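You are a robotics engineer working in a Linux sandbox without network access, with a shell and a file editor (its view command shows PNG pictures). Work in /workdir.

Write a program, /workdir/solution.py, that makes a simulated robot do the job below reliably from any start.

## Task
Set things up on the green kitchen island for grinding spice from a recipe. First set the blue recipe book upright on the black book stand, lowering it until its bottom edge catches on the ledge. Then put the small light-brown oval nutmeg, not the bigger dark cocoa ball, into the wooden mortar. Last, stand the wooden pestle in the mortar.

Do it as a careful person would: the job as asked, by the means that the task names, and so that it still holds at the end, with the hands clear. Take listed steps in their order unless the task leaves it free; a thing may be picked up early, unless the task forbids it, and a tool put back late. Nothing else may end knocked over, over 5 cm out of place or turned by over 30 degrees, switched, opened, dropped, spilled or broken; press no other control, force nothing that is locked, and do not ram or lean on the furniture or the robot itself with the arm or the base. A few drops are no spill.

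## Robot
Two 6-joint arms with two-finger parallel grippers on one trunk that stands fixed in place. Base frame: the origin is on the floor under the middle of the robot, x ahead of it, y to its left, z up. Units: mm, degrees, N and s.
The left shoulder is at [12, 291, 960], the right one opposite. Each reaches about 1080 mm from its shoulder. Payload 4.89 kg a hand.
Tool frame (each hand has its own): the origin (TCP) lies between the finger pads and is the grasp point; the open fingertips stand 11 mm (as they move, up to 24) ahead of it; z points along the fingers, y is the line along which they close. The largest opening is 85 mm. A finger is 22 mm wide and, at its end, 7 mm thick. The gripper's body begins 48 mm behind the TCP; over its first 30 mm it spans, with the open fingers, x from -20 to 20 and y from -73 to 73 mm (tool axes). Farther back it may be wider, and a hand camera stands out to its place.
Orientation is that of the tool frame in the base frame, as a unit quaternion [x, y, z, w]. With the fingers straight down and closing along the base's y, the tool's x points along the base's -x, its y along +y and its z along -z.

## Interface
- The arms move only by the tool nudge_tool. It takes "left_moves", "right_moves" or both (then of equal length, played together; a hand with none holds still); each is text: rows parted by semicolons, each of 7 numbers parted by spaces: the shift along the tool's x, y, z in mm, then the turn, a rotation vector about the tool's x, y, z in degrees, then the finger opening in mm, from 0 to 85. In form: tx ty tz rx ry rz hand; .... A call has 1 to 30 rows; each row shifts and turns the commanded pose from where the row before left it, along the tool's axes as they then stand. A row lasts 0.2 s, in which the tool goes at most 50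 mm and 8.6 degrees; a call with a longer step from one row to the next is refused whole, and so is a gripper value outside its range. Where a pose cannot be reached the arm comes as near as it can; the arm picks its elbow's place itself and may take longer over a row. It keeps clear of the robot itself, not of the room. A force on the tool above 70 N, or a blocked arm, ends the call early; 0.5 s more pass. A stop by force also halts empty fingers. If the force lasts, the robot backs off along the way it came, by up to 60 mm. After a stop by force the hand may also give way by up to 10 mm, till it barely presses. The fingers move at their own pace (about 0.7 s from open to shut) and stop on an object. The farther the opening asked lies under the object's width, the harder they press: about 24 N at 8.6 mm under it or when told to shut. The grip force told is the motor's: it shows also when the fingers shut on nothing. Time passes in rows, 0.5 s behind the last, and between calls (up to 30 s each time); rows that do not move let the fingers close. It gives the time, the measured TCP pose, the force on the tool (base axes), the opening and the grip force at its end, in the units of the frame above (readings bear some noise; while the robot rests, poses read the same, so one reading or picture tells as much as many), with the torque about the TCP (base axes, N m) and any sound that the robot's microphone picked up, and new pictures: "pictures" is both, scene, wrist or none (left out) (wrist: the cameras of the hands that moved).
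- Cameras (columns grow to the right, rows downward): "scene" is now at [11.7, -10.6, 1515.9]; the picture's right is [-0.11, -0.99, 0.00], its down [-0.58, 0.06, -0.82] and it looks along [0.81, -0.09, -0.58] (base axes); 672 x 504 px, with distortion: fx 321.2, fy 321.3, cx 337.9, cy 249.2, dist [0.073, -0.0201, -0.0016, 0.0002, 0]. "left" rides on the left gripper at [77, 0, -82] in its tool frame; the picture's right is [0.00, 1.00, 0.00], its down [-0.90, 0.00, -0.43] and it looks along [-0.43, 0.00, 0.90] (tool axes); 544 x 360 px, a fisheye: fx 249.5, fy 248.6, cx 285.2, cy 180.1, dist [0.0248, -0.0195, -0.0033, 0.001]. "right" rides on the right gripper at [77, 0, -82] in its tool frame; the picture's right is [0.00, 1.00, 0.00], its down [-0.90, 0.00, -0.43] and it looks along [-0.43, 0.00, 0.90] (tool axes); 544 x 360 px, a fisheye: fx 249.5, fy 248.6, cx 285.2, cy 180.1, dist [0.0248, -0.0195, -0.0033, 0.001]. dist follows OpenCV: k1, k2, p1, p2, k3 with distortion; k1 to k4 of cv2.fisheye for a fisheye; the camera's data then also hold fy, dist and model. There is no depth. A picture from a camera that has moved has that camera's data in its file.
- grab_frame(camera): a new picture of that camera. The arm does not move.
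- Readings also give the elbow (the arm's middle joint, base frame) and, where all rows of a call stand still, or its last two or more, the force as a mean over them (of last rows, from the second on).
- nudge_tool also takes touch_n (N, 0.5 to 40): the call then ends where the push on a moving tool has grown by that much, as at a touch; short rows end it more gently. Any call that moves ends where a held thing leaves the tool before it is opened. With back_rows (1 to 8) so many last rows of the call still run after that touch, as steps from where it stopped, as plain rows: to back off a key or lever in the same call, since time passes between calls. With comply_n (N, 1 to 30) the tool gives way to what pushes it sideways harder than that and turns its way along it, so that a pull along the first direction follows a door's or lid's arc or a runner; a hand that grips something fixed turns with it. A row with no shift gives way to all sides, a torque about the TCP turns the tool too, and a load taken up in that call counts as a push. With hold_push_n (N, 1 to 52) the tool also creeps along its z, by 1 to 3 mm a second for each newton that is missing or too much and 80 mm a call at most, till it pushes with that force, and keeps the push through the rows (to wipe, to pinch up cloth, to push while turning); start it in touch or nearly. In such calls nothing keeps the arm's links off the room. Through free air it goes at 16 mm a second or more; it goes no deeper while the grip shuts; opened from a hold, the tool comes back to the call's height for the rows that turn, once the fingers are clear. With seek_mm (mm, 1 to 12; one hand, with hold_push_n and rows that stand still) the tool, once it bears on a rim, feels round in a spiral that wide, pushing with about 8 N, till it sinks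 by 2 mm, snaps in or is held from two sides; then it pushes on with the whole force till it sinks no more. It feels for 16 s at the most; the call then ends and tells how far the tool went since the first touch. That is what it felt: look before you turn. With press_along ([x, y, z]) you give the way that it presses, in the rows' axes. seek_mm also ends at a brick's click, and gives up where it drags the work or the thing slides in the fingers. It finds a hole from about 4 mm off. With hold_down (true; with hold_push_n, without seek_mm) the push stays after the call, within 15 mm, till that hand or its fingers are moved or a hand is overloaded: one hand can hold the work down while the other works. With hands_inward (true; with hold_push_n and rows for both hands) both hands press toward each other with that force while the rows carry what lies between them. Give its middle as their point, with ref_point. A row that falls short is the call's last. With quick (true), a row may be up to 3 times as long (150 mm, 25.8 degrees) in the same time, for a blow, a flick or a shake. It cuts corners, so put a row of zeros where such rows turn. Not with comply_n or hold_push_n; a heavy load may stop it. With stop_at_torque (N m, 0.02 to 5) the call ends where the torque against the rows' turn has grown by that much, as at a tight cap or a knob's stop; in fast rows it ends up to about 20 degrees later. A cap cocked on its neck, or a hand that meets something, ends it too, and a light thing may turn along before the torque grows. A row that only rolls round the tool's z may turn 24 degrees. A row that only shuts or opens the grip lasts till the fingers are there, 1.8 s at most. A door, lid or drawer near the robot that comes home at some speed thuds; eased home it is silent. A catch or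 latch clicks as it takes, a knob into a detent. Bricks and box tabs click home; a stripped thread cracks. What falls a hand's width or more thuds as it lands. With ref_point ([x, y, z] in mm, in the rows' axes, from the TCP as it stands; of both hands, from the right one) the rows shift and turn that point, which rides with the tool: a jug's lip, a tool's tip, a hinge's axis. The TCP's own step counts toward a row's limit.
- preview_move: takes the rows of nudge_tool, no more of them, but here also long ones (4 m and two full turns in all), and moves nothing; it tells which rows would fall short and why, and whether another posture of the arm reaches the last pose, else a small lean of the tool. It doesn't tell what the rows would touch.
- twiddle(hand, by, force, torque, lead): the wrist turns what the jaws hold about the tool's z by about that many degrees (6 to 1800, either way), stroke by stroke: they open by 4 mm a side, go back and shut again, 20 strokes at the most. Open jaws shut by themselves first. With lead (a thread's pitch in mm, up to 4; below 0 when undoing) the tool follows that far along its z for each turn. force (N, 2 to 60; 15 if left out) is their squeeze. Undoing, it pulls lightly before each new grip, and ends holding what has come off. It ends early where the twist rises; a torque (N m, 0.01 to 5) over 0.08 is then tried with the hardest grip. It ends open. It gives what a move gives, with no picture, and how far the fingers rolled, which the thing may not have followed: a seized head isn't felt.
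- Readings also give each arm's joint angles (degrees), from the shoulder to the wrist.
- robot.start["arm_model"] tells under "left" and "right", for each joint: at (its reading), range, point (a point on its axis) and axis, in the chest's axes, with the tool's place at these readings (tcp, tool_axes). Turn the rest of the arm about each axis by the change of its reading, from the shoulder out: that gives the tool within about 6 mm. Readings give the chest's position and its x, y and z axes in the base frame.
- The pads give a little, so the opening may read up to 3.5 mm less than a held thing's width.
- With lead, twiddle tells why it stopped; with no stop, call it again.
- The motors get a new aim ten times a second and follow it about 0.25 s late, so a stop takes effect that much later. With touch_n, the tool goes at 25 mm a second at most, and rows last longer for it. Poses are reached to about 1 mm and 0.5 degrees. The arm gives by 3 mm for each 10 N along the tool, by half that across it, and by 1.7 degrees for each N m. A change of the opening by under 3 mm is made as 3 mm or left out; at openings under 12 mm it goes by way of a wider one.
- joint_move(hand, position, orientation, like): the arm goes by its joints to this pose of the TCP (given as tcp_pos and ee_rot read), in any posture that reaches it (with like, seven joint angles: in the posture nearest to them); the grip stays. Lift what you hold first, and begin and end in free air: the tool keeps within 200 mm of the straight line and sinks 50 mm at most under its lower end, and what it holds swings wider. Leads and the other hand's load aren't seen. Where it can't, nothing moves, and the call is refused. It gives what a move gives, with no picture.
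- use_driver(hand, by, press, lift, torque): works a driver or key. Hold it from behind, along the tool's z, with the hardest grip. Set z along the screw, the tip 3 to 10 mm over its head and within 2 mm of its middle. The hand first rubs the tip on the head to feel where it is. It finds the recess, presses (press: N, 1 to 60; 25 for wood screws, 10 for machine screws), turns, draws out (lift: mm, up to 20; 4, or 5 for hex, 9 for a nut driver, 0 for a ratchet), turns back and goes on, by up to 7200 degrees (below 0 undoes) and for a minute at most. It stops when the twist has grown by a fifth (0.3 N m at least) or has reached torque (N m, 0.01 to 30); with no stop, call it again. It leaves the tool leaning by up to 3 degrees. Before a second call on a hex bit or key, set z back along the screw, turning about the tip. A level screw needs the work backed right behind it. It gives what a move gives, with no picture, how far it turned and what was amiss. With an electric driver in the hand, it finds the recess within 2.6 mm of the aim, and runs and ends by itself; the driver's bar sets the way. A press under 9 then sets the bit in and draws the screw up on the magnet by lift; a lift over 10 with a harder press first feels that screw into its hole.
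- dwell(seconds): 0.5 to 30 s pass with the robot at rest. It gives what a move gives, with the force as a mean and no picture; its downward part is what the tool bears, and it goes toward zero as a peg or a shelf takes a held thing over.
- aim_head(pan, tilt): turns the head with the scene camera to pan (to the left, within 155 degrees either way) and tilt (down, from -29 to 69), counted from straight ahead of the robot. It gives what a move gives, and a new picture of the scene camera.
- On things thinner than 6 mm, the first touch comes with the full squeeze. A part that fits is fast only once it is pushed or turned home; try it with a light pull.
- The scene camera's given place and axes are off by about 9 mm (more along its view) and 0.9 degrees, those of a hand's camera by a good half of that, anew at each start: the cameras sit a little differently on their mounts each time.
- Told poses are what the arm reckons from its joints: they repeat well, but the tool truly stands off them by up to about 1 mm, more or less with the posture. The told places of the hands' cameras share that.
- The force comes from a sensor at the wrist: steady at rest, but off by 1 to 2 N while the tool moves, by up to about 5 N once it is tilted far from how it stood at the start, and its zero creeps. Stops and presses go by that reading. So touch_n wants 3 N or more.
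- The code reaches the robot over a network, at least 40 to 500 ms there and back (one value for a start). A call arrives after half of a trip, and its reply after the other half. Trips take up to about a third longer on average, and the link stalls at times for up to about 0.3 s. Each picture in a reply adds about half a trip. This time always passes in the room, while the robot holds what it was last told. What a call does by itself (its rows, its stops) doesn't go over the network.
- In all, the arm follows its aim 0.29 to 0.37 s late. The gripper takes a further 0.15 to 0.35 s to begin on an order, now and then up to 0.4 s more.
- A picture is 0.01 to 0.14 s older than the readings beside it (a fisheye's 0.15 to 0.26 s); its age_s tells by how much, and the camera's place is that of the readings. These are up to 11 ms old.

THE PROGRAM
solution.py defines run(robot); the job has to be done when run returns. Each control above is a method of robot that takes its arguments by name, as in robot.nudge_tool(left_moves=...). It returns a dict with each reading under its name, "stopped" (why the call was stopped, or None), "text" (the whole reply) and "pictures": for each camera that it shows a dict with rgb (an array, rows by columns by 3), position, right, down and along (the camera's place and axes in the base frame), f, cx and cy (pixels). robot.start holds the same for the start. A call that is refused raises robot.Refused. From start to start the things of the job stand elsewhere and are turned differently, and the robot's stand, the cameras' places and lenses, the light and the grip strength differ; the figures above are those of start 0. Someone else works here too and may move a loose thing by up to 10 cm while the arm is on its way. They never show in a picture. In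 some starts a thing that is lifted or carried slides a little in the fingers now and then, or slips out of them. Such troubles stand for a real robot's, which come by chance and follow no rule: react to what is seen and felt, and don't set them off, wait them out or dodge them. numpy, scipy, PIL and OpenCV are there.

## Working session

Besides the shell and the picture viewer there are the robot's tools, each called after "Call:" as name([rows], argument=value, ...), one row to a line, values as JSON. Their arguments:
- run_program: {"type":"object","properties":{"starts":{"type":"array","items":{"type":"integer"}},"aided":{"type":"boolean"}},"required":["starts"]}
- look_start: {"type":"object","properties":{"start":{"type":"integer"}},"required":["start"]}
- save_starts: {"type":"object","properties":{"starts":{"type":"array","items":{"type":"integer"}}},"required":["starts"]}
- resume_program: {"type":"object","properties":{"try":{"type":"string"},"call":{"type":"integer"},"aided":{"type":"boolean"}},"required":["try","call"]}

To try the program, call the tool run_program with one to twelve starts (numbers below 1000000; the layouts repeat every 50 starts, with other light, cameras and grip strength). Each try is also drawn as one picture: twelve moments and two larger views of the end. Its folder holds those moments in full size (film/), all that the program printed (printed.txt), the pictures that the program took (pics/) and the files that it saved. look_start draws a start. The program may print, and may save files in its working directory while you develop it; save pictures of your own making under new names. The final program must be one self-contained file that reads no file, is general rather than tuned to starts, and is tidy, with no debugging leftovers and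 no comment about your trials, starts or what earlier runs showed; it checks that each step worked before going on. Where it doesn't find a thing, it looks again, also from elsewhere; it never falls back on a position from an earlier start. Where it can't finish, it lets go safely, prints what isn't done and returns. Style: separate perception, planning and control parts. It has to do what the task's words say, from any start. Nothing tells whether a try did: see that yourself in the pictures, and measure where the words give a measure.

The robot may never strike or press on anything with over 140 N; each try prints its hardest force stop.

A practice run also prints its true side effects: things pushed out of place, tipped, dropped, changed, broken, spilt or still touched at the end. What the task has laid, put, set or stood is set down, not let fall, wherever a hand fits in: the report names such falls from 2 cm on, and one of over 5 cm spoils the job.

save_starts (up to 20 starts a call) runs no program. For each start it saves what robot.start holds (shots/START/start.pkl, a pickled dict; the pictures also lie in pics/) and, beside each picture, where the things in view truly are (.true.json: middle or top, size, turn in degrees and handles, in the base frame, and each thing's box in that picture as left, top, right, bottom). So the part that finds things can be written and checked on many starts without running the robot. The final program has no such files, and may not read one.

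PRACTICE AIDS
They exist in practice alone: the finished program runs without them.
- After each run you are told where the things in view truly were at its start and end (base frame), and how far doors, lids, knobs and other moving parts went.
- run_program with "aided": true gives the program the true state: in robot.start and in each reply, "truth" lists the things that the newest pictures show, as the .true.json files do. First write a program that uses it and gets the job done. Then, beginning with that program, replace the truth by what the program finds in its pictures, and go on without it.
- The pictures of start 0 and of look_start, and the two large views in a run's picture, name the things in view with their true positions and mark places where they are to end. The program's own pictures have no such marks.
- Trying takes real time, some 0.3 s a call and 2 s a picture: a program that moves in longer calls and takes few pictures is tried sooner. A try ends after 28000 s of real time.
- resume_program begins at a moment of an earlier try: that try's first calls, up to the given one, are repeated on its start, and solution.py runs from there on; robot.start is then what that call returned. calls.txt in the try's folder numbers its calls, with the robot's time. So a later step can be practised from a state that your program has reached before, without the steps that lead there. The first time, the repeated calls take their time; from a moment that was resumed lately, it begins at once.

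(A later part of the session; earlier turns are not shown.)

View /workdir/view/a.png

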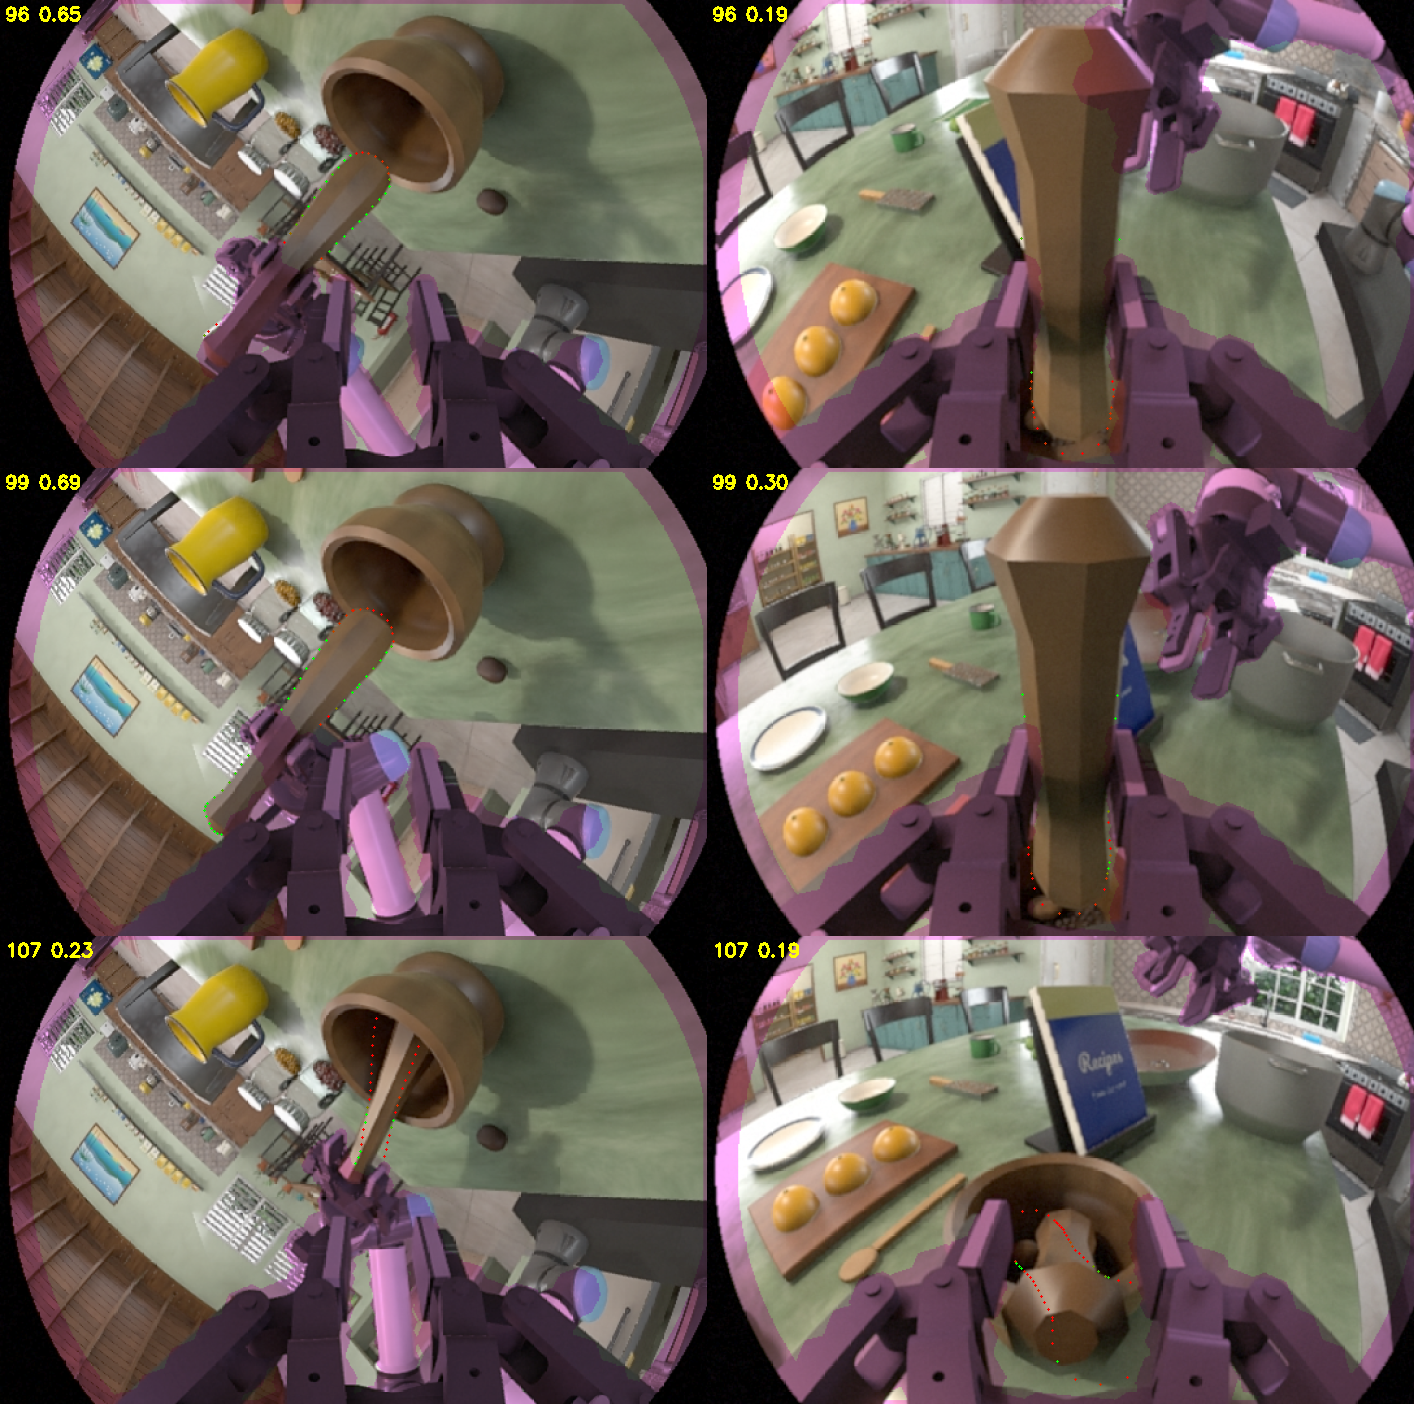

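```bash
cd /workdir; wc -l src/*.py; cat dev/build.sh; ls runs | tail -20
```

```text
  118 src/10_geometry.py
  109 src/20_robot.py
  162 src/30_shapes.py
  106 src/40_views.py
  167 src/50_fit.py
  230 src/60_world.py
  122 src/70_errands.py
  259 src/80_planner.py
  328 src/90_control.py
 1601 total
#!/bin/bash
# build.sh [dev]
cd /workdir
python - "$1" <<'PY'
import glob,sys
s='\n\n'.join(open(f).read().strip('\n')+'\n' for f in sorted(glob.glob('src/[0-9]*.py')))
s=s.replace('"""\n\n\nimport contextlib','"""\n\nimport contextlib')
if sys.argv[1]=='dev': s+=open('dev/tail.py').read()
open('solution.py','w').write(s)
PY
python -c "import solution" && wc -l solution.py
008_start7
008_start8
008_start9
009_start12
009_start13
009_start14
009_start15
009_start16
009_start17
009_start18
009_start19
009_start20
009_start21
009_start23
009_start24
010_start0
010_start2
011_start0
012_start2
013_start10
```

```bash
cd /workdir; cat src/10_*.py src/20_*.py src/30_*.py src/40_*.py
```

```text
import contextlib
import itertools
import math
from dataclasses import dataclass
from functools import cache, cached_property

import cv2
import numpy as np
from scipy import ndimage
from scipy.spatial import ConvexHull
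from scipy.spatial.distance import cdist
from scipy.spatial.transform import Rotation


class Trouble(Exception):
    """A step did not work out."""


class NoWay(Trouble):
    """No route was found for an arm."""


# =============================================================================
# Geometry (mm and degrees; a pose is a 4 x 4 matrix, or a stack of them)
# =============================================================================

X, Y, Z = np.eye(3)
TABLE = 940.0


def norm(v):
    return np.linalg.norm(v, axis=-1)


def unit(v):
    v = np.asarray(v, float)
    return v / np.maximum(norm(v), 1e-9)[..., None]


def dot(a, b):
    return np.sum(a * b, axis=-1)


def angle(a, b):
    return np.degrees(np.arccos(np.clip(dot(unit(a), unit(b)), -1, 1)))


def heading(degrees):
    return np.array([math.cos(math.radians(degrees)), math.sin(math.radians(degrees)), 0.0])


def pose(axes=np.eye(3), at=(0, 0, 0)):
    axes, at = np.asarray(axes, float), np.asarray(at, float)
    result = np.zeros(np.broadcast_shapes(axes.shape[:-2], at.shape[:-1]) + (4, 4))
    result[..., :3, :3], result[..., :3, 3], result[..., 3, 3] = axes, at, 1
    return result


def shift(*offset):
    return pose(at=np.hstack(offset))


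def turn(axis, degrees, about=(0, 0, 0)):
    axes = Rotation.from_rotvec(unit(axis) * degrees, degrees=True).as_matrix()
    return pose(axes, np.asarray(about, float) - axes @ about)


def frame(z, x, at=(0, 0, 0)):
    """The pose with this z axis whose x axis lies nearest to the given one."""
    z = unit(z)
    x = unit(x - dot(x, z)[..., None] * z)
    return pose(np.stack(np.broadcast_arrays(x, np.cross(z, x), z), axis=-1), at)


def inverse(placed):
    return np.linalg.inv(placed)


def apply(placed, points):
    """Points of a frame, in the frame's parent."""
    points = np.asarray(points, float)
    origin = placed[..., :3, 3] if points.ndim == 1 else placed[..., None, :3, 3]
    return points @ np.swapaxes(placed[..., :3, :3], -1, -2) + origin


def twist(six):
    """The pose for a shift and a rotation vector."""
    return pose(Rotation.from_rotvec(six[3:], degrees=True).as_matrix(), six[:3])


def difference(a, b):
    """The shift and rotation vector that lead from pose a to pose b, in a's axes."""
    step = inverse(a) @ b
    return np.r_[step[:3, 3], Rotation.from_matrix(step[:3, :3]).as_rotvec(degrees=True)]


def line(a, b, step):
    """Poses on the straight way from a (left out) to b, at most step mm apart."""
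    six = difference(a, b)
    count = max(1, math.ceil(max(norm(six[:3]), 6 * norm(six[3:])) / step))
    return np.array([a @ twist(six * i / count) for i in range(1, count + 1)])


def lattice(*axes):
    return np.stack(np.meshgrid(*axes, indexing='ij'), axis=-1).astype(float)


def balls(centres, radius):
    """Rows of x, y, z and radius."""
    centres = np.asarray(centres, float).reshape(-1, 3)
    return np.c_[centres, np.broadcast_to(radius, len(centres))]


def carried(placed, spheres):
    centres = apply(placed, spheres[:, :3])
    return np.concatenate([centres, np.broadcast_to(spheres[:, 3:], centres[..., :1].shape)], -1)


# =============================================================================
# Model of the robot
# =============================================================================

CAMERA = frame([-0.4322, 0, 0.9018], Y, [77, 0, -82])
OPEN = 85.0
PALM = np.vstack([balls([(0, y, -68) for y in (-17, 0, 17)], 21), balls([(0, 0, z) for z in (-100, -125, -150)], 39),
                  balls([(82, 0, -102), (50, 0, -112)], 25)])
MAST = balls([(-30, 0, z) for z in range(900, 1600, 70)], 90)


def fingertip(gap):
    """How far the fingertips stand ahead of the TCP at this opening."""
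    return math.sqrt(57.5 ** 2 - (gap / 2 - 5.5) ** 2) - 33


def gripper_balls(gap):
    """Fingers, palm and camera in the tool frame."""
    half, tip = gap / 2, fingertip(gap)
    swing = math.atan2(37, 44) - math.asin((half - 5.5) / 57.5)
    inner, outer = np.array([half + 7.7, tip - 44.5]), np.array([half + 25.7, tip - 51])
    knuckle = np.array([30.6, -83.5]) + turn(Z, math.degrees(swing))[:2, :2] @ [31.5, -4.1]

    def link(a, b, count, across, radius):
        return balls([(x, *p) for p in np.linspace(a, b, count) for x in across], radius)

    finger = np.vstack([
        link((half + 3.5, tip - 3.5), (half + 3.5, tip - 34), 5, (-7.5, 0, 7.5), 3.8),
        link((half + 6, tip - 30), inner, 2, (-6, 6), 6),
        link(inner, outer, 3, (-7, 7), 7),
        link(outer, knuckle, 5, (-5, 5), 7.5),
        link(inner, (13.2, -77.5), 5, (-12, 12), 7.5),
        link(knuckle, (30.6, -83.5), 3, (-5, 5), 9)])
    return np.vstack([PALM, finger, finger * [1, -1, 1, 1]])


class Arm:
    """Kinematics of one arm; a posture holds the angles of its six moving joints.

    The links are covered by OWN balls, of which the hand can meet the first UPPER.
    LEVERS tell about how many mm a degree of each joint sweeps.
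    """

    LOW = np.array([-165, -90, 7, -60, 14, -172])
    HIGH = np.array([165, 105, 158, 265, 166, 172])
    LINKS = ((1, 2, 8, 55), (2, 3, 3, 64), (3, 4, 10, 44), (4, 5, 4, 46), (5, 6, 3, 46), (6, 7, 3, 42))
    UPPER, OWN = 25, 34
    LEVERS = np.array([12, 12, 9, 5, 5, 3])

    def __init__(self, side):
        self.side = side
        self.base = np.array([60.0, 420.0 * side, 960.0])

    def _chain(self, postures):
        pan, lift, elbow, pitch, yaw, roll = np.moveaxis(np.radians(postures), -1, 0)[..., None]
        ahead = X * np.cos(pan) - Y * self.side * np.sin(pan)
        inward = -self.side * np.cross(Z, ahead)
        slope = lift + elbow - pitch
        out = ahead * np.cos(slope) - Z * np.sin(slope)
        z = inward * np.cos(yaw) - (ahead * np.sin(slope) + Z * np.cos(slope)) * np.sin(yaw)
        x = -out * np.cos(roll) + self.side * np.cross(z, out) * np.sin(roll)
        steps = [self.base + 0 * z, 138 * inward, 425 * (ahead * np.sin(lift) + Z * np.cos(lift)),
                 -131 * inward, 392 * (ahead * np.sin(lift + elbow) + Z * np.cos(lift + elbow)),
                 127 * inward, 100 * out, 70 * z, 172 * z]
        joints = np.cumsum(steps, axis=0)
        return joints, frame(z, x, joints[-1])

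    def travel(self, a, b):
        return norm((a - b) * self.LEVERS)

    def tool(self, postures):
        return self._chain(postures)[1]

    def balls(self, postures, hand):
        """The links, followed by the balls that ride on the tool."""
        joints, tool = self._chain(postures)
        centres = [np.linspace(joints[a], joints[b], count, axis=-2) for a, b, count, _ in self.LINKS]
        centres += [(joints[b] + 20 * unit(joints[b] - joints[a]))[..., None, :] for a, b in ((5, 4), (4, 5), (7, 6))]
        radii = np.concatenate([[radius] * count for _, _, count, radius in self.LINKS] + [[46] * 3])
        centres = np.concatenate(centres, axis=-2)
        links = np.concatenate([centres, np.broadcast_to(radii[:, None], centres[..., :1].shape)], -1)
        return np.concatenate([links, carried(tool, hand)], axis=-2)

    def solve(self, tools):
        """Postures for tool poses; NaN where a pose is out of reach."""
        x, z = tools[..., :3, 0], tools[..., :3, 2]
        wrist = tools[..., :3, 3] - 242 * z - self.base
        with np.errstate(invalid='ignore'):
            bearing = np.arctan2(wrist[..., 1], wrist[..., 0]) + self.side * np.arcsin(134 / norm(wrist[..., :2]))
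            ahead = X * np.cos(bearing)[..., None] + Y * np.sin(bearing)[..., None]
            yaw = np.arccos(np.clip(-self.side * dot(z, np.cross(Z, ahead)), -1, 1))
            slope = np.arctan2(-dot(z, ahead), -z[..., 2])
            out = ahead * np.cos(slope)[..., None] - Z * np.sin(slope)[..., None]
            far, high = dot(wrist - 100 * out, ahead), (wrist - 100 * out)[..., 2]
            elbow = np.arccos((far ** 2 + high ** 2 - 425 ** 2 - 392 ** 2) / (2 * 425 * 392))
            lift = np.arctan2(far, high) - np.arctan2(392 * np.sin(elbow), 425 + 392 * np.cos(elbow))
            roll = np.arctan2(self.side * dot(z, np.cross(out, x)), -dot(out, x))
            pitch = (lift + elbow - slope + 1.3) % (2 * math.pi) - 1.3
        postures = np.degrees(np.stack([-self.side * bearing, lift, elbow, pitch, yaw, roll], axis=-1))
        inside = np.all((postures >= self.LOW) & (postures <= self.HIGH), axis=-1)
        return np.where(inside[..., None], postures, np.nan)


def looking(eye, target, up):
    """The tool pose whose camera looks from eye at target, with this side up in the picture."""
    along = unit(np.asarray(target, float) - eye)
    return frame(along, np.cross(along, up), eye) @ inverse(CAMERA)


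# =============================================================================
# Models of the things
# =============================================================================

class Solid:
    """A convex piece of one colour, with points spread along its edges."""

    def __init__(self, corners, colour):
        hull = ConvexHull(corners)
        self.colour = colour
        self.planes = np.unique(hull.equations.round(5), axis=0)
        samples = []
        for face, neighbours in enumerate(hull.neighbors):
            for k, other in enumerate(neighbours):
                one, two = hull.equations[[face, other], :3]
                if other > face and one @ two < 0.9999:
                    a, b = corners[np.delete(hull.simplices[face], k)]
                    count = max(1, round(norm(b - a) / 8))
                    samples += [(a + (b - a) * (i + 0.5) / count, unit(b - a), one, two) for i in range(count)]
        self.samples = np.array(samples)

    def beyond(self, point):
        return np.max(self.planes[:, :3] @ point + self.planes[:, 3])

    def depth(self, eye, rays):
        """How far along each ray from the eye the piece begins."""
        closing = rays @ self.planes[:, :3].T + 1e-12
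        crossing = -(self.planes[:, :3] @ eye + self.planes[:, 3]) / closing
        enter = np.where(closing < 0, crossing, -np.inf).max(axis=1)
        leave = np.where(closing > 0, crossing, np.inf).min(axis=1)
        return np.where((enter < leave) & (leave > 0), enter, np.inf)


class Shape:
    """Convex pieces that give a thing's outline; subclasses add distances and a cover of balls."""

    def __init__(self, solids, low, high):
        self.solids = solids
        self.colours = np.array([solid.colour for solid in solids] + [''])
        self.samples = np.vstack([solid.samples for solid in solids])
        self.owners = np.concatenate([[solid.colour] * len(solid.samples) for solid in solids])
        self.middle, self.radius = (low + high) / 2, norm(high - low) / 2

    @cached_property
    def marks(self):
        """Points in the thing and just outside it, each with a colour that speaks for or against it."""
        random = np.random.default_rng(0)
        inner, outer = [], []
        for solid in (solid for solid in self.solids if solid.colour != 'paper'):
            points, _, one, two = np.moveaxis(solid.samples, 1, 0)
            deeper = points + (points.mean(axis=0) - points) * random.uniform(0.1, 0.6, (len(points), 1))
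            inner += [(point, solid.colour) for point in deeper]
            outer += [(point, solid.colour) for point in points + 16 * unit(one + two)
                      if min(other.beyond(point) for other in self.solids) > 9]
        inner, outer = ([group[i] for i in random.permutation(len(group))[:50]] for group in (inner, outer))
        return [(point, colour, weight / len(group))
                for group, own, bare in ((inner, 1, -0.3), (outer, -0.5, 0.5)) for point, colour in group
                for colour, weight in ((colour, own), ('table', bare))]

    def colour_along(self, eye, points):
        depths = np.array([solid.depth(eye, points - eye) for solid in self.solids])
        return self.colours[np.where(np.isfinite(depths).any(axis=0), depths.argmin(axis=0), -1)]

    def outline(self, eye, width):
        """Edge points that part two colours as seen from the eye, their outward ways and inner colours."""
        points, along, one, two = np.moveaxis(self.samples, 1, 0)
        rays = points - eye
        rim = dot(rays, one) * dot(rays, two) < 0
        points, colours = points[rim], self.owners[rim]
        outward = unit(np.cross(along[rim], rays[rim]))
        outward *= np.sign(dot(outward, (one + two)[rim]))[:, None]
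        aside = outward * width * norm(rays[rim])[:, None]
        inner, outer = np.split(self.colour_along(eye, np.vstack([points - aside, points + aside / 4])), 2)
        keep = (inner == colours) & (outer != colours)
        return points[keep], outward[keep], colours[keep]


class Boxes(Shape):
    """A thing made of boxes, each given as (colour, low corner, high corner, pose)."""

    def __init__(self, *boxes, cover=None):
        self.boxes = [(inverse(placed @ shift(np.add(low, high) / 2)), np.subtract(high, low) / 2)
                      for _, low, high, placed in boxes]
        corners = [apply(placed, list(itertools.product(*zip(low, high)))) for _, low, high, placed in boxes]
        super().__init__([Solid(points, box[0]) for points, box in zip(corners, boxes)],
                         np.min(corners, axis=(0, 1)), np.max(corners, axis=(0, 1)))
        self.cover = cover

    def distance(self, points):
        beyond = np.array([abs(apply(back, points)) - half for back, half in self.boxes])
        return (norm(np.maximum(beyond, 0)) + np.minimum(beyond.max(axis=-1), 0)).min(axis=0)


class Turned(Shape):
    """A thing that is round about its z axis; profiles are lists of (z, radius)."""

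    MARGIN = 100

    def __init__(self, colour, outside, hollow=(), facets=24, seen=None):
        circle = np.array([heading(360 * i / facets) for i in range(facets)])
        rings = [circle * radius + Z * z for z, radius in seen or outside]
        self.outside = np.array(outside, float)
        widest = self.outside[:, 1].max()
        super().__init__([Solid(np.vstack(pair), colour) for pair in zip(rings, rings[1:])],
                         np.array([-widest, -widest, outside[0][0]]), np.array([widest, widest, outside[-1][0]]))
        stations = np.linspace(outside[1][0], outside[-2][0], 12)
        self.cover = balls(stations[:, None] * Z, np.interp(stations, *self.outside.T))
        self.first = outside[0][0] - self.MARGIN
        size = np.ptp(np.vstack([self.outside, (0, 0)]), axis=0).astype(int) + 2 * self.MARGIN
        z, radius = np.indices(size) + np.array([self.first, 0])[:, None, None]
        solid = radius <= np.interp(z, *self.outside.T, left=-1, right=-1)
        if hollow:
            solid &= radius > np.interp(z, *np.transpose(hollow), left=-1)
        self.field = ndimage.distance_transform_edt(~solid) - ndimage.distance_transform_edt(solid) + solid

    def distance(self, points):
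        index = np.stack([points[..., 2] - self.first, norm(points[..., :2])])
        return ndimage.map_coordinates(self.field, index, order=1, mode='nearest')


BOOK_HALF = np.array([80.0, 8.0, 115.0])
BOOK = Boxes(('blue', (-80, -8, -115), (80, -7.6, 69), pose()),
             ('band', (-80, -8, 69), (80, -7.6, 115), pose()),
             ('blue', (-80, 7.6, -115), (80, 8, 115), pose()),
             ('paper', (-80, -7.6, -115), (80, 7.6, 115), pose()),
             cover=balls(lattice(np.linspace(-73, 73, 7), [0], np.linspace(-108, 108, 10)), 8))

LEDGE_TOP, LIP_FACE = 8.0, -55.0
STAND = Boxes(('black', (-90, -60, 0), (90, 60, LEDGE_TOP), pose()),
              ('black', (-90, -60, 0), (90, LIP_FACE, 24), pose()),
              ('black', (-85, 0, 0), (85, 4, 202), shift(0, -12.2, LEDGE_TOP) @ turn(X, -18)))

MORTAR_FLOOR, MORTAR_RIM = 35.0, 105.0
MORTAR = Turned('wood', [(0, 59), (8, 61), (18, 60), (28, 46), (36, 46), (48, 59), (62, 66), (78, 71), (MORTAR_RIM, 72)],
                hollow=[(32, 38), (48, 47), (70, 56), (MORTAR_RIM, 59)])

PESTLE = Turned('wood', [(-100, 14), (-90, 22), (-48, 20), (3, 13.6), (68, 12.6), (91, 17), (100, 6)], facets=12)

NUTMEG = Turned('tan', [(-14.5, 2), (-12, 6), (-7, 9), (0, 10.3), (7, 9), (12, 6), (14.5, 2)], facets=12)

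# The pot is known by its dark opening; a collar stands for its handles, whichever way they point.
POT = Turned('black', [(0, 110), (20, 126), (121, 128), (122, 176), (150, 176), (151, 130), (160, 130)],
             hollow=[(4, 105), (20, 120), (160, 124)], facets=48, seen=[(159, 124.5), (160, 125)])




def on_ledge(lean, skew=0, aside=0, inset=0):
    """The book's pose in the stand's frame, with its bottom edge on the ledge, so far behind the lip."""
    inset += BOOK_HALF[0] * math.sin(math.radians(abs(skew))) + 2 * BOOK_HALF[1] * math.cos(math.radians(lean))
    return (shift(aside, LIP_FACE + inset, LEDGE_TOP) @ turn(Z, skew) @ turn(X, -lean)
            @ shift(0, -BOOK_HALF[1], BOOK_HALF[2]))


def on_floor(bearing, radius, tilt=0, spin=0):
    """The nutmeg's pose in the mortar's frame, lying off the floor's middle."""
    return turn(Z, bearing) @ shift(radius, 0, MORTAR_FLOOR + 14) @ turn(Y, -tilt) @ turn(Z, spin) @ frame(X, Z)


def on_foot(bearing, radius, lean=0):
    """The pestle's pose in the mortar's frame, standing off the floor's middle and leaning outward."""
    return turn(Z, bearing) @ shift(radius, 0, MORTAR_FLOOR) @ turn(Y, lean) @ shift(0, 0, 100 + lean / 5)
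# =============================================================================
# Perception: pictures
# =============================================================================

def ramp(value, zero, one):
    return np.clip((value - zero) / (one - zero), 0, 1)


def pick(image, pixels):
    """Interpolated values of an image at pixels; zero outside it."""
    flat = pixels.reshape(-1, 2).astype(np.float32)
    rows = np.pad(flat, ((0, -len(flat) % 256 + 256), (0, 0))).reshape(-1, 256, 2)
    values = cv2.remap(image, rows, None, cv2.INTER_LINEAR).reshape((-1,) + image.shape[2:])
    return values[:len(flat)].reshape(pixels.shape[:-1] + image.shape[2:])


class Camera:
    """What belongs to one camera: its lens, the error of its mount and the table's colour in it."""

    def __init__(self, picture):
        self.fisheye = picture['model'] == 'fisheye'
        self.focal = np.array([picture['f'], picture['fy']])
        self.centre = np.array([picture['cx'], picture['cy']])
        self.distortion = np.array(picture['dist'])
        self.correction = pose()
        self.table_colour = None

    def project(self, points):
        k, depth = self.distortion, points[..., 2]
        if self.fisheye:
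            radius = norm(points[..., :2]) + 1e-9
            slant = np.minimum(np.arctan2(radius, depth), 1.5)
            bent = slant * np.polyval([*k[3::-1], 1], slant ** 2)
            return points[..., :2] * (bent / radius)[..., None] * self.focal + self.centre
        x, y = np.clip(np.moveaxis(points[..., :2], -1, 0) / np.maximum(depth, 1e-3), -1.5, 1.5)
        r2 = x * x + y * y
        gain = 1 + r2 * (k[0] + r2 * (k[1] + r2 * k[4]))
        bent = [x * gain + 2 * k[2] * x * y + k[3] * (r2 + 2 * x * x),
                y * gain + 2 * k[3] * x * y + k[2] * (r2 + 2 * y * y)]
        return np.stack(bent, axis=-1) * self.focal + self.centre


class View:
    """One picture, with the robot's body as it stood when the picture was taken."""

    def __init__(self, picture, camera, body):
        self.camera, self.body = camera, body
        self.rgb = picture['rgb'].astype(np.float32)
        self.told = frame(picture['along'], np.array(picture['right'], float), picture['position'])
        self.smooth = cv2.GaussianBlur(np.sqrt(self.rgb), (0, 0), 0.7)
        logs = np.log(cv2.GaussianBlur(self.rgb, (0, 0), 0.9) + 8)
        self.tints = np.dstack([logs[..., 0] - logs[..., 1], logs[..., 2] - logs[..., 1], logs[..., 1]])
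        self.inside = np.zeros(self.rgb.shape[:2], np.float32)
        self.inside[3:-3, 3:-3] = 1
        if camera.fisheye:
            self.inside *= norm(lattice(*map(range, self.inside.shape)) - camera.centre[::-1]) < 262

    @property
    def placed(self):
        return self.told @ self.camera.correction

    @property
    def eye(self):
        return self.placed[:3, 3]

    def project(self, points):
        return self.camera.project(apply(inverse(self.placed), points))

    @cached_property
    def colours(self):
        """For each pixel, from 0 to 1, how well it shows each colour."""
        red, blue, light = np.moveaxis(self.tints - self.camera.table_colour, -1, 0)
        shade = ramp(light, -0.3, -1.3)
        table = ramp(np.hypot(red - 0.03 * shade, blue - 0.05 * shade), 0.12, 0.07) * ramp(light, -1.6, -1.2)
        wood = ramp(red, 0.17, 0.33) * ramp(blue, 0.4, 0.25) * ramp(blue, -0.6, -0.4)
        dull = ramp(red, 0.48, 0.33) * ramp(blue, 0.55, 0.4)
        grey = dull * (1 - table) * ramp(blue, -0.1, 0)
        return {'table': table,
                'wood': wood,
                'tan': wood * ramp(blue, 0.12, 0.04) * ramp(blue, -0.35, -0.2),
                'blue': ramp(blue - red, 0.3, 0.5),
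                'band': ramp(blue, -0.08, -0.17) * ramp(red, 0.3, 0.2),
                'paper': grey * ramp(light, -0.2, 0.3),
                'black': dull * (1 - 0.6 * table) * ramp(light, -0.1, -0.7)}

    @cached_property
    def uncovered(self):
        """The pixels that the robot's own body leaves free."""
        free = self.inside.copy()
        circle = np.array([heading(a) for a in range(0, 360, 45)])
        for centre, radius in zip(apply(inverse(self.placed), self.body[:, :3]), self.body[:, 3]):
            if centre[2] > radius:
                ring = apply(frame(centre, X + Y, centre), circle * (radius + 2))
                cv2.fillConvexPoly(free, self.camera.project(ring).round().astype(np.int32), 0)
        return free


def learn_table_colour(views):
    spots = lattice(range(450, 1000, 15), range(-500, 500, 15), [TABLE]).reshape(-1, 3)
    tints = np.vstack([pick(view.tints, view.project(spots)) for view in views])
    green = (tints[:, 0] < 0.1) & (tints[:, 1] < -0.1) & (tints[:, 2] > 3.3)
    if green.sum() < 100:
        raise Trouble('the green table top is not in view')
    views[0].camera.table_colour = np.median(tints[green], axis=0)
```

```bash
cd /workdir; cat src/50_*.py src/60_*.py
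```

```text
# =============================================================================
# Perception: fitting models to pictures
# =============================================================================

REACHES = (16, 12, 8, 4, 2.5, 2.5)


@dataclass
class Sighting:
    """A fitted pose, the share of its visible outline that the pictures bear out, and that outline's size."""
    placed: np.ndarray
    support: float
    seen: int

    @property
    def rating(self):
        return self.support * self.seen / (self.seen + 20)


def trace(view, points, outward, inner, reach, finest=0.9):
    """Looks for the edge next to each outline point.

    inner(pixels) tells how well pixels show the inner colour. Gives the normals of the planes through
    the eye and each edge, scaled to pixels, the edges' offsets and how clear they are. A pixel
    counts as no smaller than finest mm, as the models are no truer than that.
    """
    scale = np.maximum(norm(points - view.eye) / view.camera.focal[0], finest)
    offsets = np.arange(-reach - 3.5, reach + 3.6, 0.5)
    pixels = view.project(points[:, None] + outward[:, None] * (scale[:, None] * offsets)[..., None])
    colour = pick(view.smooth, pixels)
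    step = (colour[:, 4:] - colour[:, :-4])[:, 4:-4]
    strength = np.sqrt(dot(step, step) + 6 * (step[..., 0] - step[..., 1]) ** 2)
    match = ndimage.uniform_filter1d(inner(pixels), 5, axis=1)
    contrast = (match[:, :-8] - match[:, 8:])[:, 2:-2]
    offsets = offsets[6:-6]
    merit = strength * np.clip(contrast, 0.05, 0.5) * (1 - 0.4 * (offsets / reach) ** 2)
    rows, best = np.arange(len(points)), merit.argmax(axis=1).clip(1, len(offsets) - 2)
    before, peak, after = (strength[rows, best + i] for i in (-1, 0, 1))
    found = offsets[best] + 0.25 * np.clip((after - before) / np.maximum(2 * peak - before - after, 1e-3), -2, 2)
    clear = ramp(peak, 0.4, 1.2) * (0.2 + 0.8 * ramp(contrast[rows, best], 0, 0.4)) * (abs(found) < reach)
    rays = unit(points + outward * (scale * found)[:, None] - view.eye)
    return (outward - rays * dot(outward, rays)[:, None]) / scale[:, None], found, clear


def solve_pose(guess, spread, measure, reaches):
    """The pose that best lays an outline on its edges, within the given spread about the guess.

    measure(pose, reach) gives the outline points and what trace() gives for them.
    """
    six, spread = np.zeros(6), np.maximum(spread, 1e-3)
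    for reach in reaches:
        placed = guess @ twist(six)
        points, normals, found, clear = measure(placed, reach)
        if len(points) < 6:
            return Sighting(guess, 0.0, len(points))
        normals = normals @ placed[:3, :3]
        slopes = np.c_[normals, np.radians(np.cross(apply(inverse(placed), points), normals))]
        change = np.zeros(6)
        for tolerance in np.geomspace(reach, 0.25 * reach, 5):
            weights = clear / (1 + ((found - slopes @ change) / tolerance) ** 2) / 4
            change = np.linalg.solve(slopes.T * weights @ slopes + np.diag(spread ** -2),
                                     slopes.T * weights @ found - six / spread ** 2)
        six += change
    support = np.mean(clear * ramp(abs(found - slopes @ change), 2, 1))
    return Sighting(guess @ twist(six), float(support), len(points))


def hidden(points, eyes, things):
    """Which of the points one of the things hides from each eye."""
    rays = (eyes[..., None, :] - points)[..., None, :]
    steps = np.arange(10, min(norm(rays).max(initial=0), 600) + 1, 7)
    sight = points[:, None] + unit(rays) * np.minimum(steps, norm(rays))[..., None]
    result = np.zeros(rays.shape[:-2], bool)
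    for thing in things:
        result |= thing.distance(sight, 4).min(axis=-1, initial=4) < 3
    return result


def visible_outline(shape, placed, view, others):
    """The outline points that are not too near and that neither the robot nor other things hide."""
    points, outward, colours = shape.outline(apply(inverse(placed), view.eye), 2 / view.camera.focal[0])
    points, outward = apply(placed, points), outward @ placed[:3, :3].T
    keep = (pick(view.uncovered, view.project(points)) > 0.99) & (norm(points - view.eye) > 85)
    keep[keep] = ~hidden(points[keep], view.eye, others)
    return points[keep], outward[keep], colours[keep]


def colour_match(view, colours, pixels):
    match = np.zeros(pixels.shape[:-1])
    for name in set(colours):
        match[colours == name] = pick(view.colours[name], pixels[colours == name])
    return match


def align(shape, guess, spread, views, others, reaches, axes):
    """Refines a guessed pose on the edges in the pictures; spread counts along and about the given axes."""
    offset = inverse(axes) @ guess

    def measure(placed, reach):
        parts = []
        for view in views:
            points, outward, colours = visible_outline(shape, placed @ offset, view, others)
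            parts.append((points, *trace(view, points, outward, lambda at: colour_match(view, colours, at), reach)))
        return [np.concatenate(column) for column in zip(*parts)]

    sighting = solve_pose(axes, spread, measure, reaches)
    sighting.placed = sighting.placed @ offset
    return sighting


def speckled_side(mortar, view, others):
    """Points from the middle of the mortar's floor to where peppercorns lie; the longer, the surer."""
    spots = lattice(range(-44, 45), range(-44, 45), [MORTAR_FLOOR + 2])[:, :, 0]
    points, floor = apply(mortar.placed, spots), norm(spots[..., :2]) < 33
    pixels = view.project(points)
    shown = floor & (pick(view.uncovered, pixels) > 0.99)
    shown[shown] = ~hidden(points[shown], view.eye, [mortar, *others])
    if shown.sum() < 0.6 * floor.sum():
        return np.zeros(3)
    pits = cv2.morphologyEx(pick(view.tints, pixels)[..., 2], cv2.MORPH_BLACKHAT,
                            cv2.getStructuringElement(cv2.MORPH_ELLIPSE, (9, 9)))[shown]
    pits = np.minimum(pits / (pits.mean() + 1e-3), 3)
    return (pits - pits.mean()) @ spots[shown] / floor.sum() * (300 / norm(view.eye - mortar.centre)) ** 4


MOUNT_SPREAD = np.array([16, 16, 32, 0.9, 0.9, 0.9])
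FINGER_EDGES = (
    ((10.77, 47.67, 6.54), (10.77, 44.42, 6.54), 4), ((8.77, 42.92, 10.53), (-8.77, 42.92, 10.53), 8),
    ((-10.77, 42.52, 5), (-10.77, 42.52, -24), 12), ((10.77, 49.17, -2), (10.77, 49.17, 6), 4),
    ((12.05, 70.53, -66), (12.05, 72.99, -47), 12), ((16.94, 27.86, -52), (16.94, 19.3, -62), 10),
    ((16.94, 33.16, -64), (16.94, 39.11, -57), 5), ((7.59, 68, -35), (7.59, 63, -33.72), 3),
    ((9.98, 15, -49.46), (9.98, 9, -49.46), 5))


def calibrate(views, tool):
    """Finds how a hand camera truly sits, from the edges of its open fingers in the mean of its pictures.

    tool is the hand's pose in the last of the views.
    """
    camera, mount = views[-1].camera, inverse(tool) @ views[-1].told
    camera.correction = pose()
    mean = View({'rgb': np.mean([view.rgb for view in views], axis=0), 'position': (0, 0, 0), 'along': Z, 'right': X},
                camera, None)
    points, outward = [], []
    for (a, b, count), side in itertools.product(FINGER_EDGES, (1, -1)):
        a, b = apply(inverse(mount), np.array([a, b]) * [1, side, 1])
        points += [a + (b - a) * (i + 0.5) / count for i in range(count)]
        outward += [side * unit(np.cross(a, b))] * count
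    points, outward = np.array(points), np.array(outward)
    dark = ramp(mean.tints[..., 2], np.median(mean.tints[..., 2]), 3.0)

    shifts = lattice(*(np.arange(-limit, limit + 1, step) for limit, step in ((15, 1), (15, 1), (26, 2)))).reshape(-1, 3)
    inner, outer = (camera.project((points + outward * aside)[::2] + shifts[:, None]) for aside in (-0.9, 0.9))
    contrast = np.clip(pick(dark, inner) - pick(dark, outer), -0.1, 0.25) * (pick(dark, inner) > 0.2)
    inside = pick(mean.inside, inner) * pick(mean.inside, outer)
    guess = shift(shifts[np.sum(inside * (contrast - 0.05), axis=1).argmax()])

    def measure(placed, reach):
        at = apply(placed, points)
        keep = pick(mean.inside, camera.project(at)) > 0.99
        return at[keep], *trace(mean, at[keep], outward[keep], lambda pixels: 3 * pick(dark, pixels), reach, 0)

    sighting = solve_pose(guess, MOUNT_SPREAD, measure, (4, 3, 2, 2))
    camera.correction = inverse(sighting.placed)
    return sighting.support


# =============================================================================
# Perception: the things and the room between them
# =============================================================================

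CELL = 8.0
CORNER = np.array([300.0, -680.0, TABLE + CELL / 2])
CELLS = (112, 176, 20)
NEAR = 130.0
FAIR, CLEAR = 0.4, 0.62


def cell_centres(layer):
    return CORNER + CELL * lattice(range(CELLS[0]), range(CELLS[1]), [layer])[:, :, 0]


class Thing:
    """A shape, where it was last seen, and the ways in which it can lie.

    rests are its poses on the table, over the base frame's origin, and seats its poses in the frame of
    the host that it is to end on. spread and freedom tell how far a fit may leave the former and the latter.
    """

    def __init__(self, name, shape, rests, spread, host=None, seats=(), freedom=None):
        self.name, self.shape, self.rests, self.spread = name, shape, rests, spread
        self.host, self.seats, self.freedom = host, np.array(seats), freedom
        self.placed, self.sure, self.charted = None, False, False

    def near_host(self, within):
        return self.host is not None and norm((self.centre - self.host.centre)[:2]) < within

    @property
    def centre(self):
        return apply(self.placed, self.shape.middle)

    def distance(self, points, limit):
        """The distance from each point to the thing; limit where it is surely farther."""
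        result = np.full(points.shape[:-1], float(limit))
        near = norm(points - self.centre) < self.shape.radius + limit
        result[near] = self.shape.distance(apply(inverse(self.placed), points[near]))
        return result


def rough_poses(thing, views, allowed, count):
    """Where over the table the pictures show the thing's colours in its shape, best first."""

    @cache
    def layer(colour, index):
        """How well a layer of cells shows a colour: in any view for the table, else in the near ones."""
        cells = cell_centres(index)
        pixels = [view.project(cells) for view in views]
        shown = np.array([pick(view.uncovered, at) for view, at in zip(views, pixels)])
        match = shown * [pick(view.colours[colour], at) for view, at in zip(views, pixels)]
        near = np.array([(450 / np.maximum(norm(cells - view.eye), 350)) ** 3 for view in views])
        mean = np.sum(near * match, axis=0) / (np.sum(near * shown, axis=0) + 0.3)
        return np.pad(match.max(axis=0) if colour == 'table' else mean, border)

    border = math.ceil(2 * thing.shape.radius / CELL) + 4
    scores = np.zeros((len(thing.rests),) + CELLS[:2], np.float32)
    points = np.array([mark[0] for mark in thing.shape.marks])
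    for score, rest in zip(scores, thing.rests):
        cells = np.round((apply(rest, points) - Z * CORNER[2]) / CELL).astype(int) + [border, border, 0]
        for (i, j, k), (_, colour, weight) in zip(cells, thing.shape.marks):
            score += weight * layer(colour, max(k, 0))[i:i + CELLS[0], j:j + CELLS[1]]
    scores[:, ~allowed] = -1
    found = []
    for _ in range(count):
        best, i, j = np.unravel_index(scores.argmax(), scores.shape)
        found.append(shift(CORNER[:2] + CELL * np.array([i, j]), 0) @ thing.rests[best])
        alike = [norm(difference(thing.rests[best], rest)[3:]) < 40 for rest in thing.rests]
        scores[alike, max(i - 4, 0):i + 5, max(j - 4, 0):j + 5] = -1
    return found


class Clutter:
    """The room over the table through which no picture has seen the bare top."""

    def __init__(self):
        self.top = np.zeros(CELLS[:2], np.uint8)
        self.full = np.ones(CELLS, bool)
        self._field = None

    def carve(self, view):
        bare = view.colours['table'] * view.uncovered
        self.top |= pick(bare, view.project(cell_centres(0))) > 0.7
        cells = np.argwhere(self.full)
        self.full[tuple(cells[pick(bare, view.project(CORNER + CELL * cells)) > 0.7].T)] = False
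        self._field = None

    def leave_out(self, thing):
        """Drops the cells of a thing that has a model of its own."""
        cells = np.argwhere(self.full)
        points = CORNER + CELL * cells
        own = np.any([thing.distance(points - Z * drop, 20) < 14 for drop in range(0, 260, 20)], axis=0)
        self.full[tuple(cells[own].T)] = False
        self._field = None

    def table(self):
        """The spots that belong to the table top."""
        seen = np.argwhere(ndimage.binary_opening(self.top, iterations=2))[:, ::-1].astype(np.int32)
        if not len(seen):
            return np.ones(CELLS[:2], bool)
        corners = cv2.boxPoints(cv2.minAreaRect(seen)).round().astype(np.int32)
        return cv2.fillConvexPoly(np.zeros_like(self.top), corners, 1) > 0

    def bare(self, points):
        """Whether the bare top has been seen under each point."""
        index = np.moveaxis((points - CORNER)[..., :2] / CELL, -1, 0)
        return ndimage.map_coordinates(self.top, index, order=0) > 0

    def heights(self):
        """How many cells high the clutter stands on each spot of the table."""
        full = self.full & ndimage.binary_erosion(self.table(), iterations=2, border_value=1)[..., None]
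        standing = ndimage.binary_opening(full[..., :5].any(axis=-1), np.ones((2, 2)))
        full &= ndimage.binary_dilation(standing, iterations=3)[..., None]
        labels, _ = ndimage.label(full)
        full &= np.isin(labels, labels[..., :5][standing])
        return np.max(full * np.arange(1, CELLS[2] + 1), axis=-1)

    def distance(self, points):
        if self._field is None:
            empty = np.arange(CELLS[2] + 14) >= self.heights()[..., None]
            self._field = CELL * (ndimage.distance_transform_edt(empty) - ndimage.distance_transform_edt(~empty)
                                  + np.where(empty, -0.5, 0.5))
        index = np.moveaxis((points - CORNER) / CELL, -1, 0)
        return ndimage.map_coordinates(self._field, index, order=1, cval=200)


class World:
    """All that is known of the things and of the clutter round them."""

    def __init__(self):
        yaws, bearings = range(0, 360, 15), range(0, 360, 30)
        on_table = shift(0, 0, TABLE)
        self.stand = Thing('book stand', STAND, [turn(Z, yaw) @ on_table for yaw in yaws], (40, 40, 0.3, 0, 0, 20))
        self.mortar = Thing('mortar', MORTAR, [on_table], (40, 40, 0.3, 0, 0, 0))
        self.pot = Thing('pot', POT, [on_table], (40, 40, 0.3, 0, 0, 0))
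        self.book = Thing(
            'recipe book', BOOK,
            [turn(Z, yaw) @ shift(0, 0, TABLE + 4) @ turn(X, -lean) @ shift(0, -8, 115)
             for yaw in yaws for lean in (15, 30, 45, 65, 90)], (30, 30, 30, 20, 10, 20),
            self.stand, [on_ledge(24.5, 0, aside) for aside in (0, -25, 25)] + [on_ledge(18, inset=26)],
            (20, 20, 10, 10, 10, 10))
        self.pestle = Thing(
            'pestle', PESTLE, [frame(heading(yaw), Z, Z * (TABLE + 20.5)) for yaw in yaws], (0.5, 40, 40, 20, 0.5, 0),
            self.mortar, [on_foot(bearing, *way) for bearing in bearings for way in ((15, 0), (16, 20), (-24, 51))],
            (20, 20, 6, 20, 20, 0))
        self.nutmeg = Thing(
            'nutmeg', NUTMEG, [frame(heading(yaw), Z, Z * (TABLE + 10.3)) for yaw in range(0, 180, 45)],
            (0.2, 40, 40, 90, 0, 0),
            self.mortar, [on_floor(bearing, 22) for bearing in bearings] + [on_floor(0, 0)], (2, 20, 20, 60, 0, 0))
        self.things = (self.mortar, self.stand, self.pot, self.book, self.pestle, self.nutmeg)
        self.clutter = Clutter()
        self.peppercorns = np.zeros(3)

    def known(self, *but):
        return [thing for thing in self.things if thing.placed is not None and thing not in but]

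    def fit(self, thing, guesses, views, spread, axes=None):
        """The best sighting that one of the guessed poses leads to."""

        def refine(guess, reaches):
            nearest = sorted(views, key=lambda view: norm(view.eye - apply(guess, thing.shape.middle)))[:6]
            return align(thing.shape, guess, spread, nearest, self.known(thing, self.nutmeg), reaches,
                         guess if axes is None else axes)

        if len(guesses) > 2:
            rough = sorted((refine(guess, REACHES[:4]) for guess in guesses), key=lambda sighting: -sighting.rating)
            guesses = [sighting.placed for sighting in rough[:2]]
        return max((refine(guess, REACHES) for guess in guesses), key=lambda sighting: sighting.rating)

    def search(self, thing, views, within=np.inf):
        """The best sighting of the thing on the table, anywhere or near where it was."""
        spots = cell_centres(1)
        allowed = self.clutter.table()
        if np.isfinite(within):
            allowed &= norm((spots - thing.centre)[..., :2]) < within
        if thing.charted:
            allowed &= self.clutter.distance(spots) > 0
        if thing is not self.book:
            for other in self.known(thing, self.nutmeg):
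                allowed &= other.distance(spots, 10) > 5
        return self.fit(thing, rough_poses(thing, views, allowed, 8), views, thing.spread)

    def _settle(self, thing, sighting, views):
        """Takes a sighting as true if the pictures bear it out; what sits on the thing has moved with it."""
        thing.sure = sighting.rating > FAIR
        if not thing.sure:
            return False
        if thing.charted and norm((sighting.placed - thing.placed)[:3, 3]) > 8:
            for guest in self.known():
                if guest.host is thing and guest.sure and guest.near_host(60):
                    guest.placed = sighting.placed @ inverse(thing.placed) @ guest.placed
        thing.placed = sighting.placed
        if not thing.charted:
            self.clutter.leave_out(thing)
            thing.charted = True
        if self.mortar in (thing, thing.host):
            self.peppercorns = 0.8 * self.peppercorns + sum(speckled_side(self.mortar, view, [self.pestle]) for view in views)
        return True

    def chart(self, views):
        """Finds all things, and the clutter, in the pictures of a survey."""
        for view in views:
            self.clutter.carve(view)
        for thing in self.things:
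            thing.placed = self.search(thing, views).placed
        for thing in self.things:
            self._settle(thing, self.fit(thing, [thing.placed], views, thing.spread), views)

    def locate(self, thing, views, within=NEAR):
        """Looks for the thing where it was, on its host and on the table near by; tells whether it is found."""
        best = self.fit(thing, [thing.placed], views, thing.freedom if thing.near_host(70) else thing.spread)
        if best.rating < CLEAR:
            rivals = [self.search(thing, views, within)]
            if thing.near_host(within + 50):
                rivals.append(self.fit(thing, thing.host.placed @ thing.seats, views, thing.freedom))
            best = max([best, *rivals], key=lambda sighting: sighting.rating + 0.05 * (sighting is best))
        return self._settle(thing, best, views)

    def follow(self, hand, views):
        """Finds how the held thing has slid and turned between the finger pads."""
        thing, tool, spread = hand.load, hand.tool, (12, 0.7, 12, 1, 12, 1)
        best = self.fit(thing, [tool @ hand.hold], views, spread, tool)
        if best.rating < CLEAR:
            guesses = [shift(-drop * Z) @ tool @ turn(Y, swing) @ hand.hold
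                       for drop in (0, 15) for swing in range(-48, 49, 8)]
            rival = self.fit(thing, guesses, views, spread, tool)
            best = rival if rival.rating > best.rating + 0.05 else best
        if best.rating > FAIR / 2:
            thing.placed, hand.hold = best.placed, inverse(tool) @ best.placed
```

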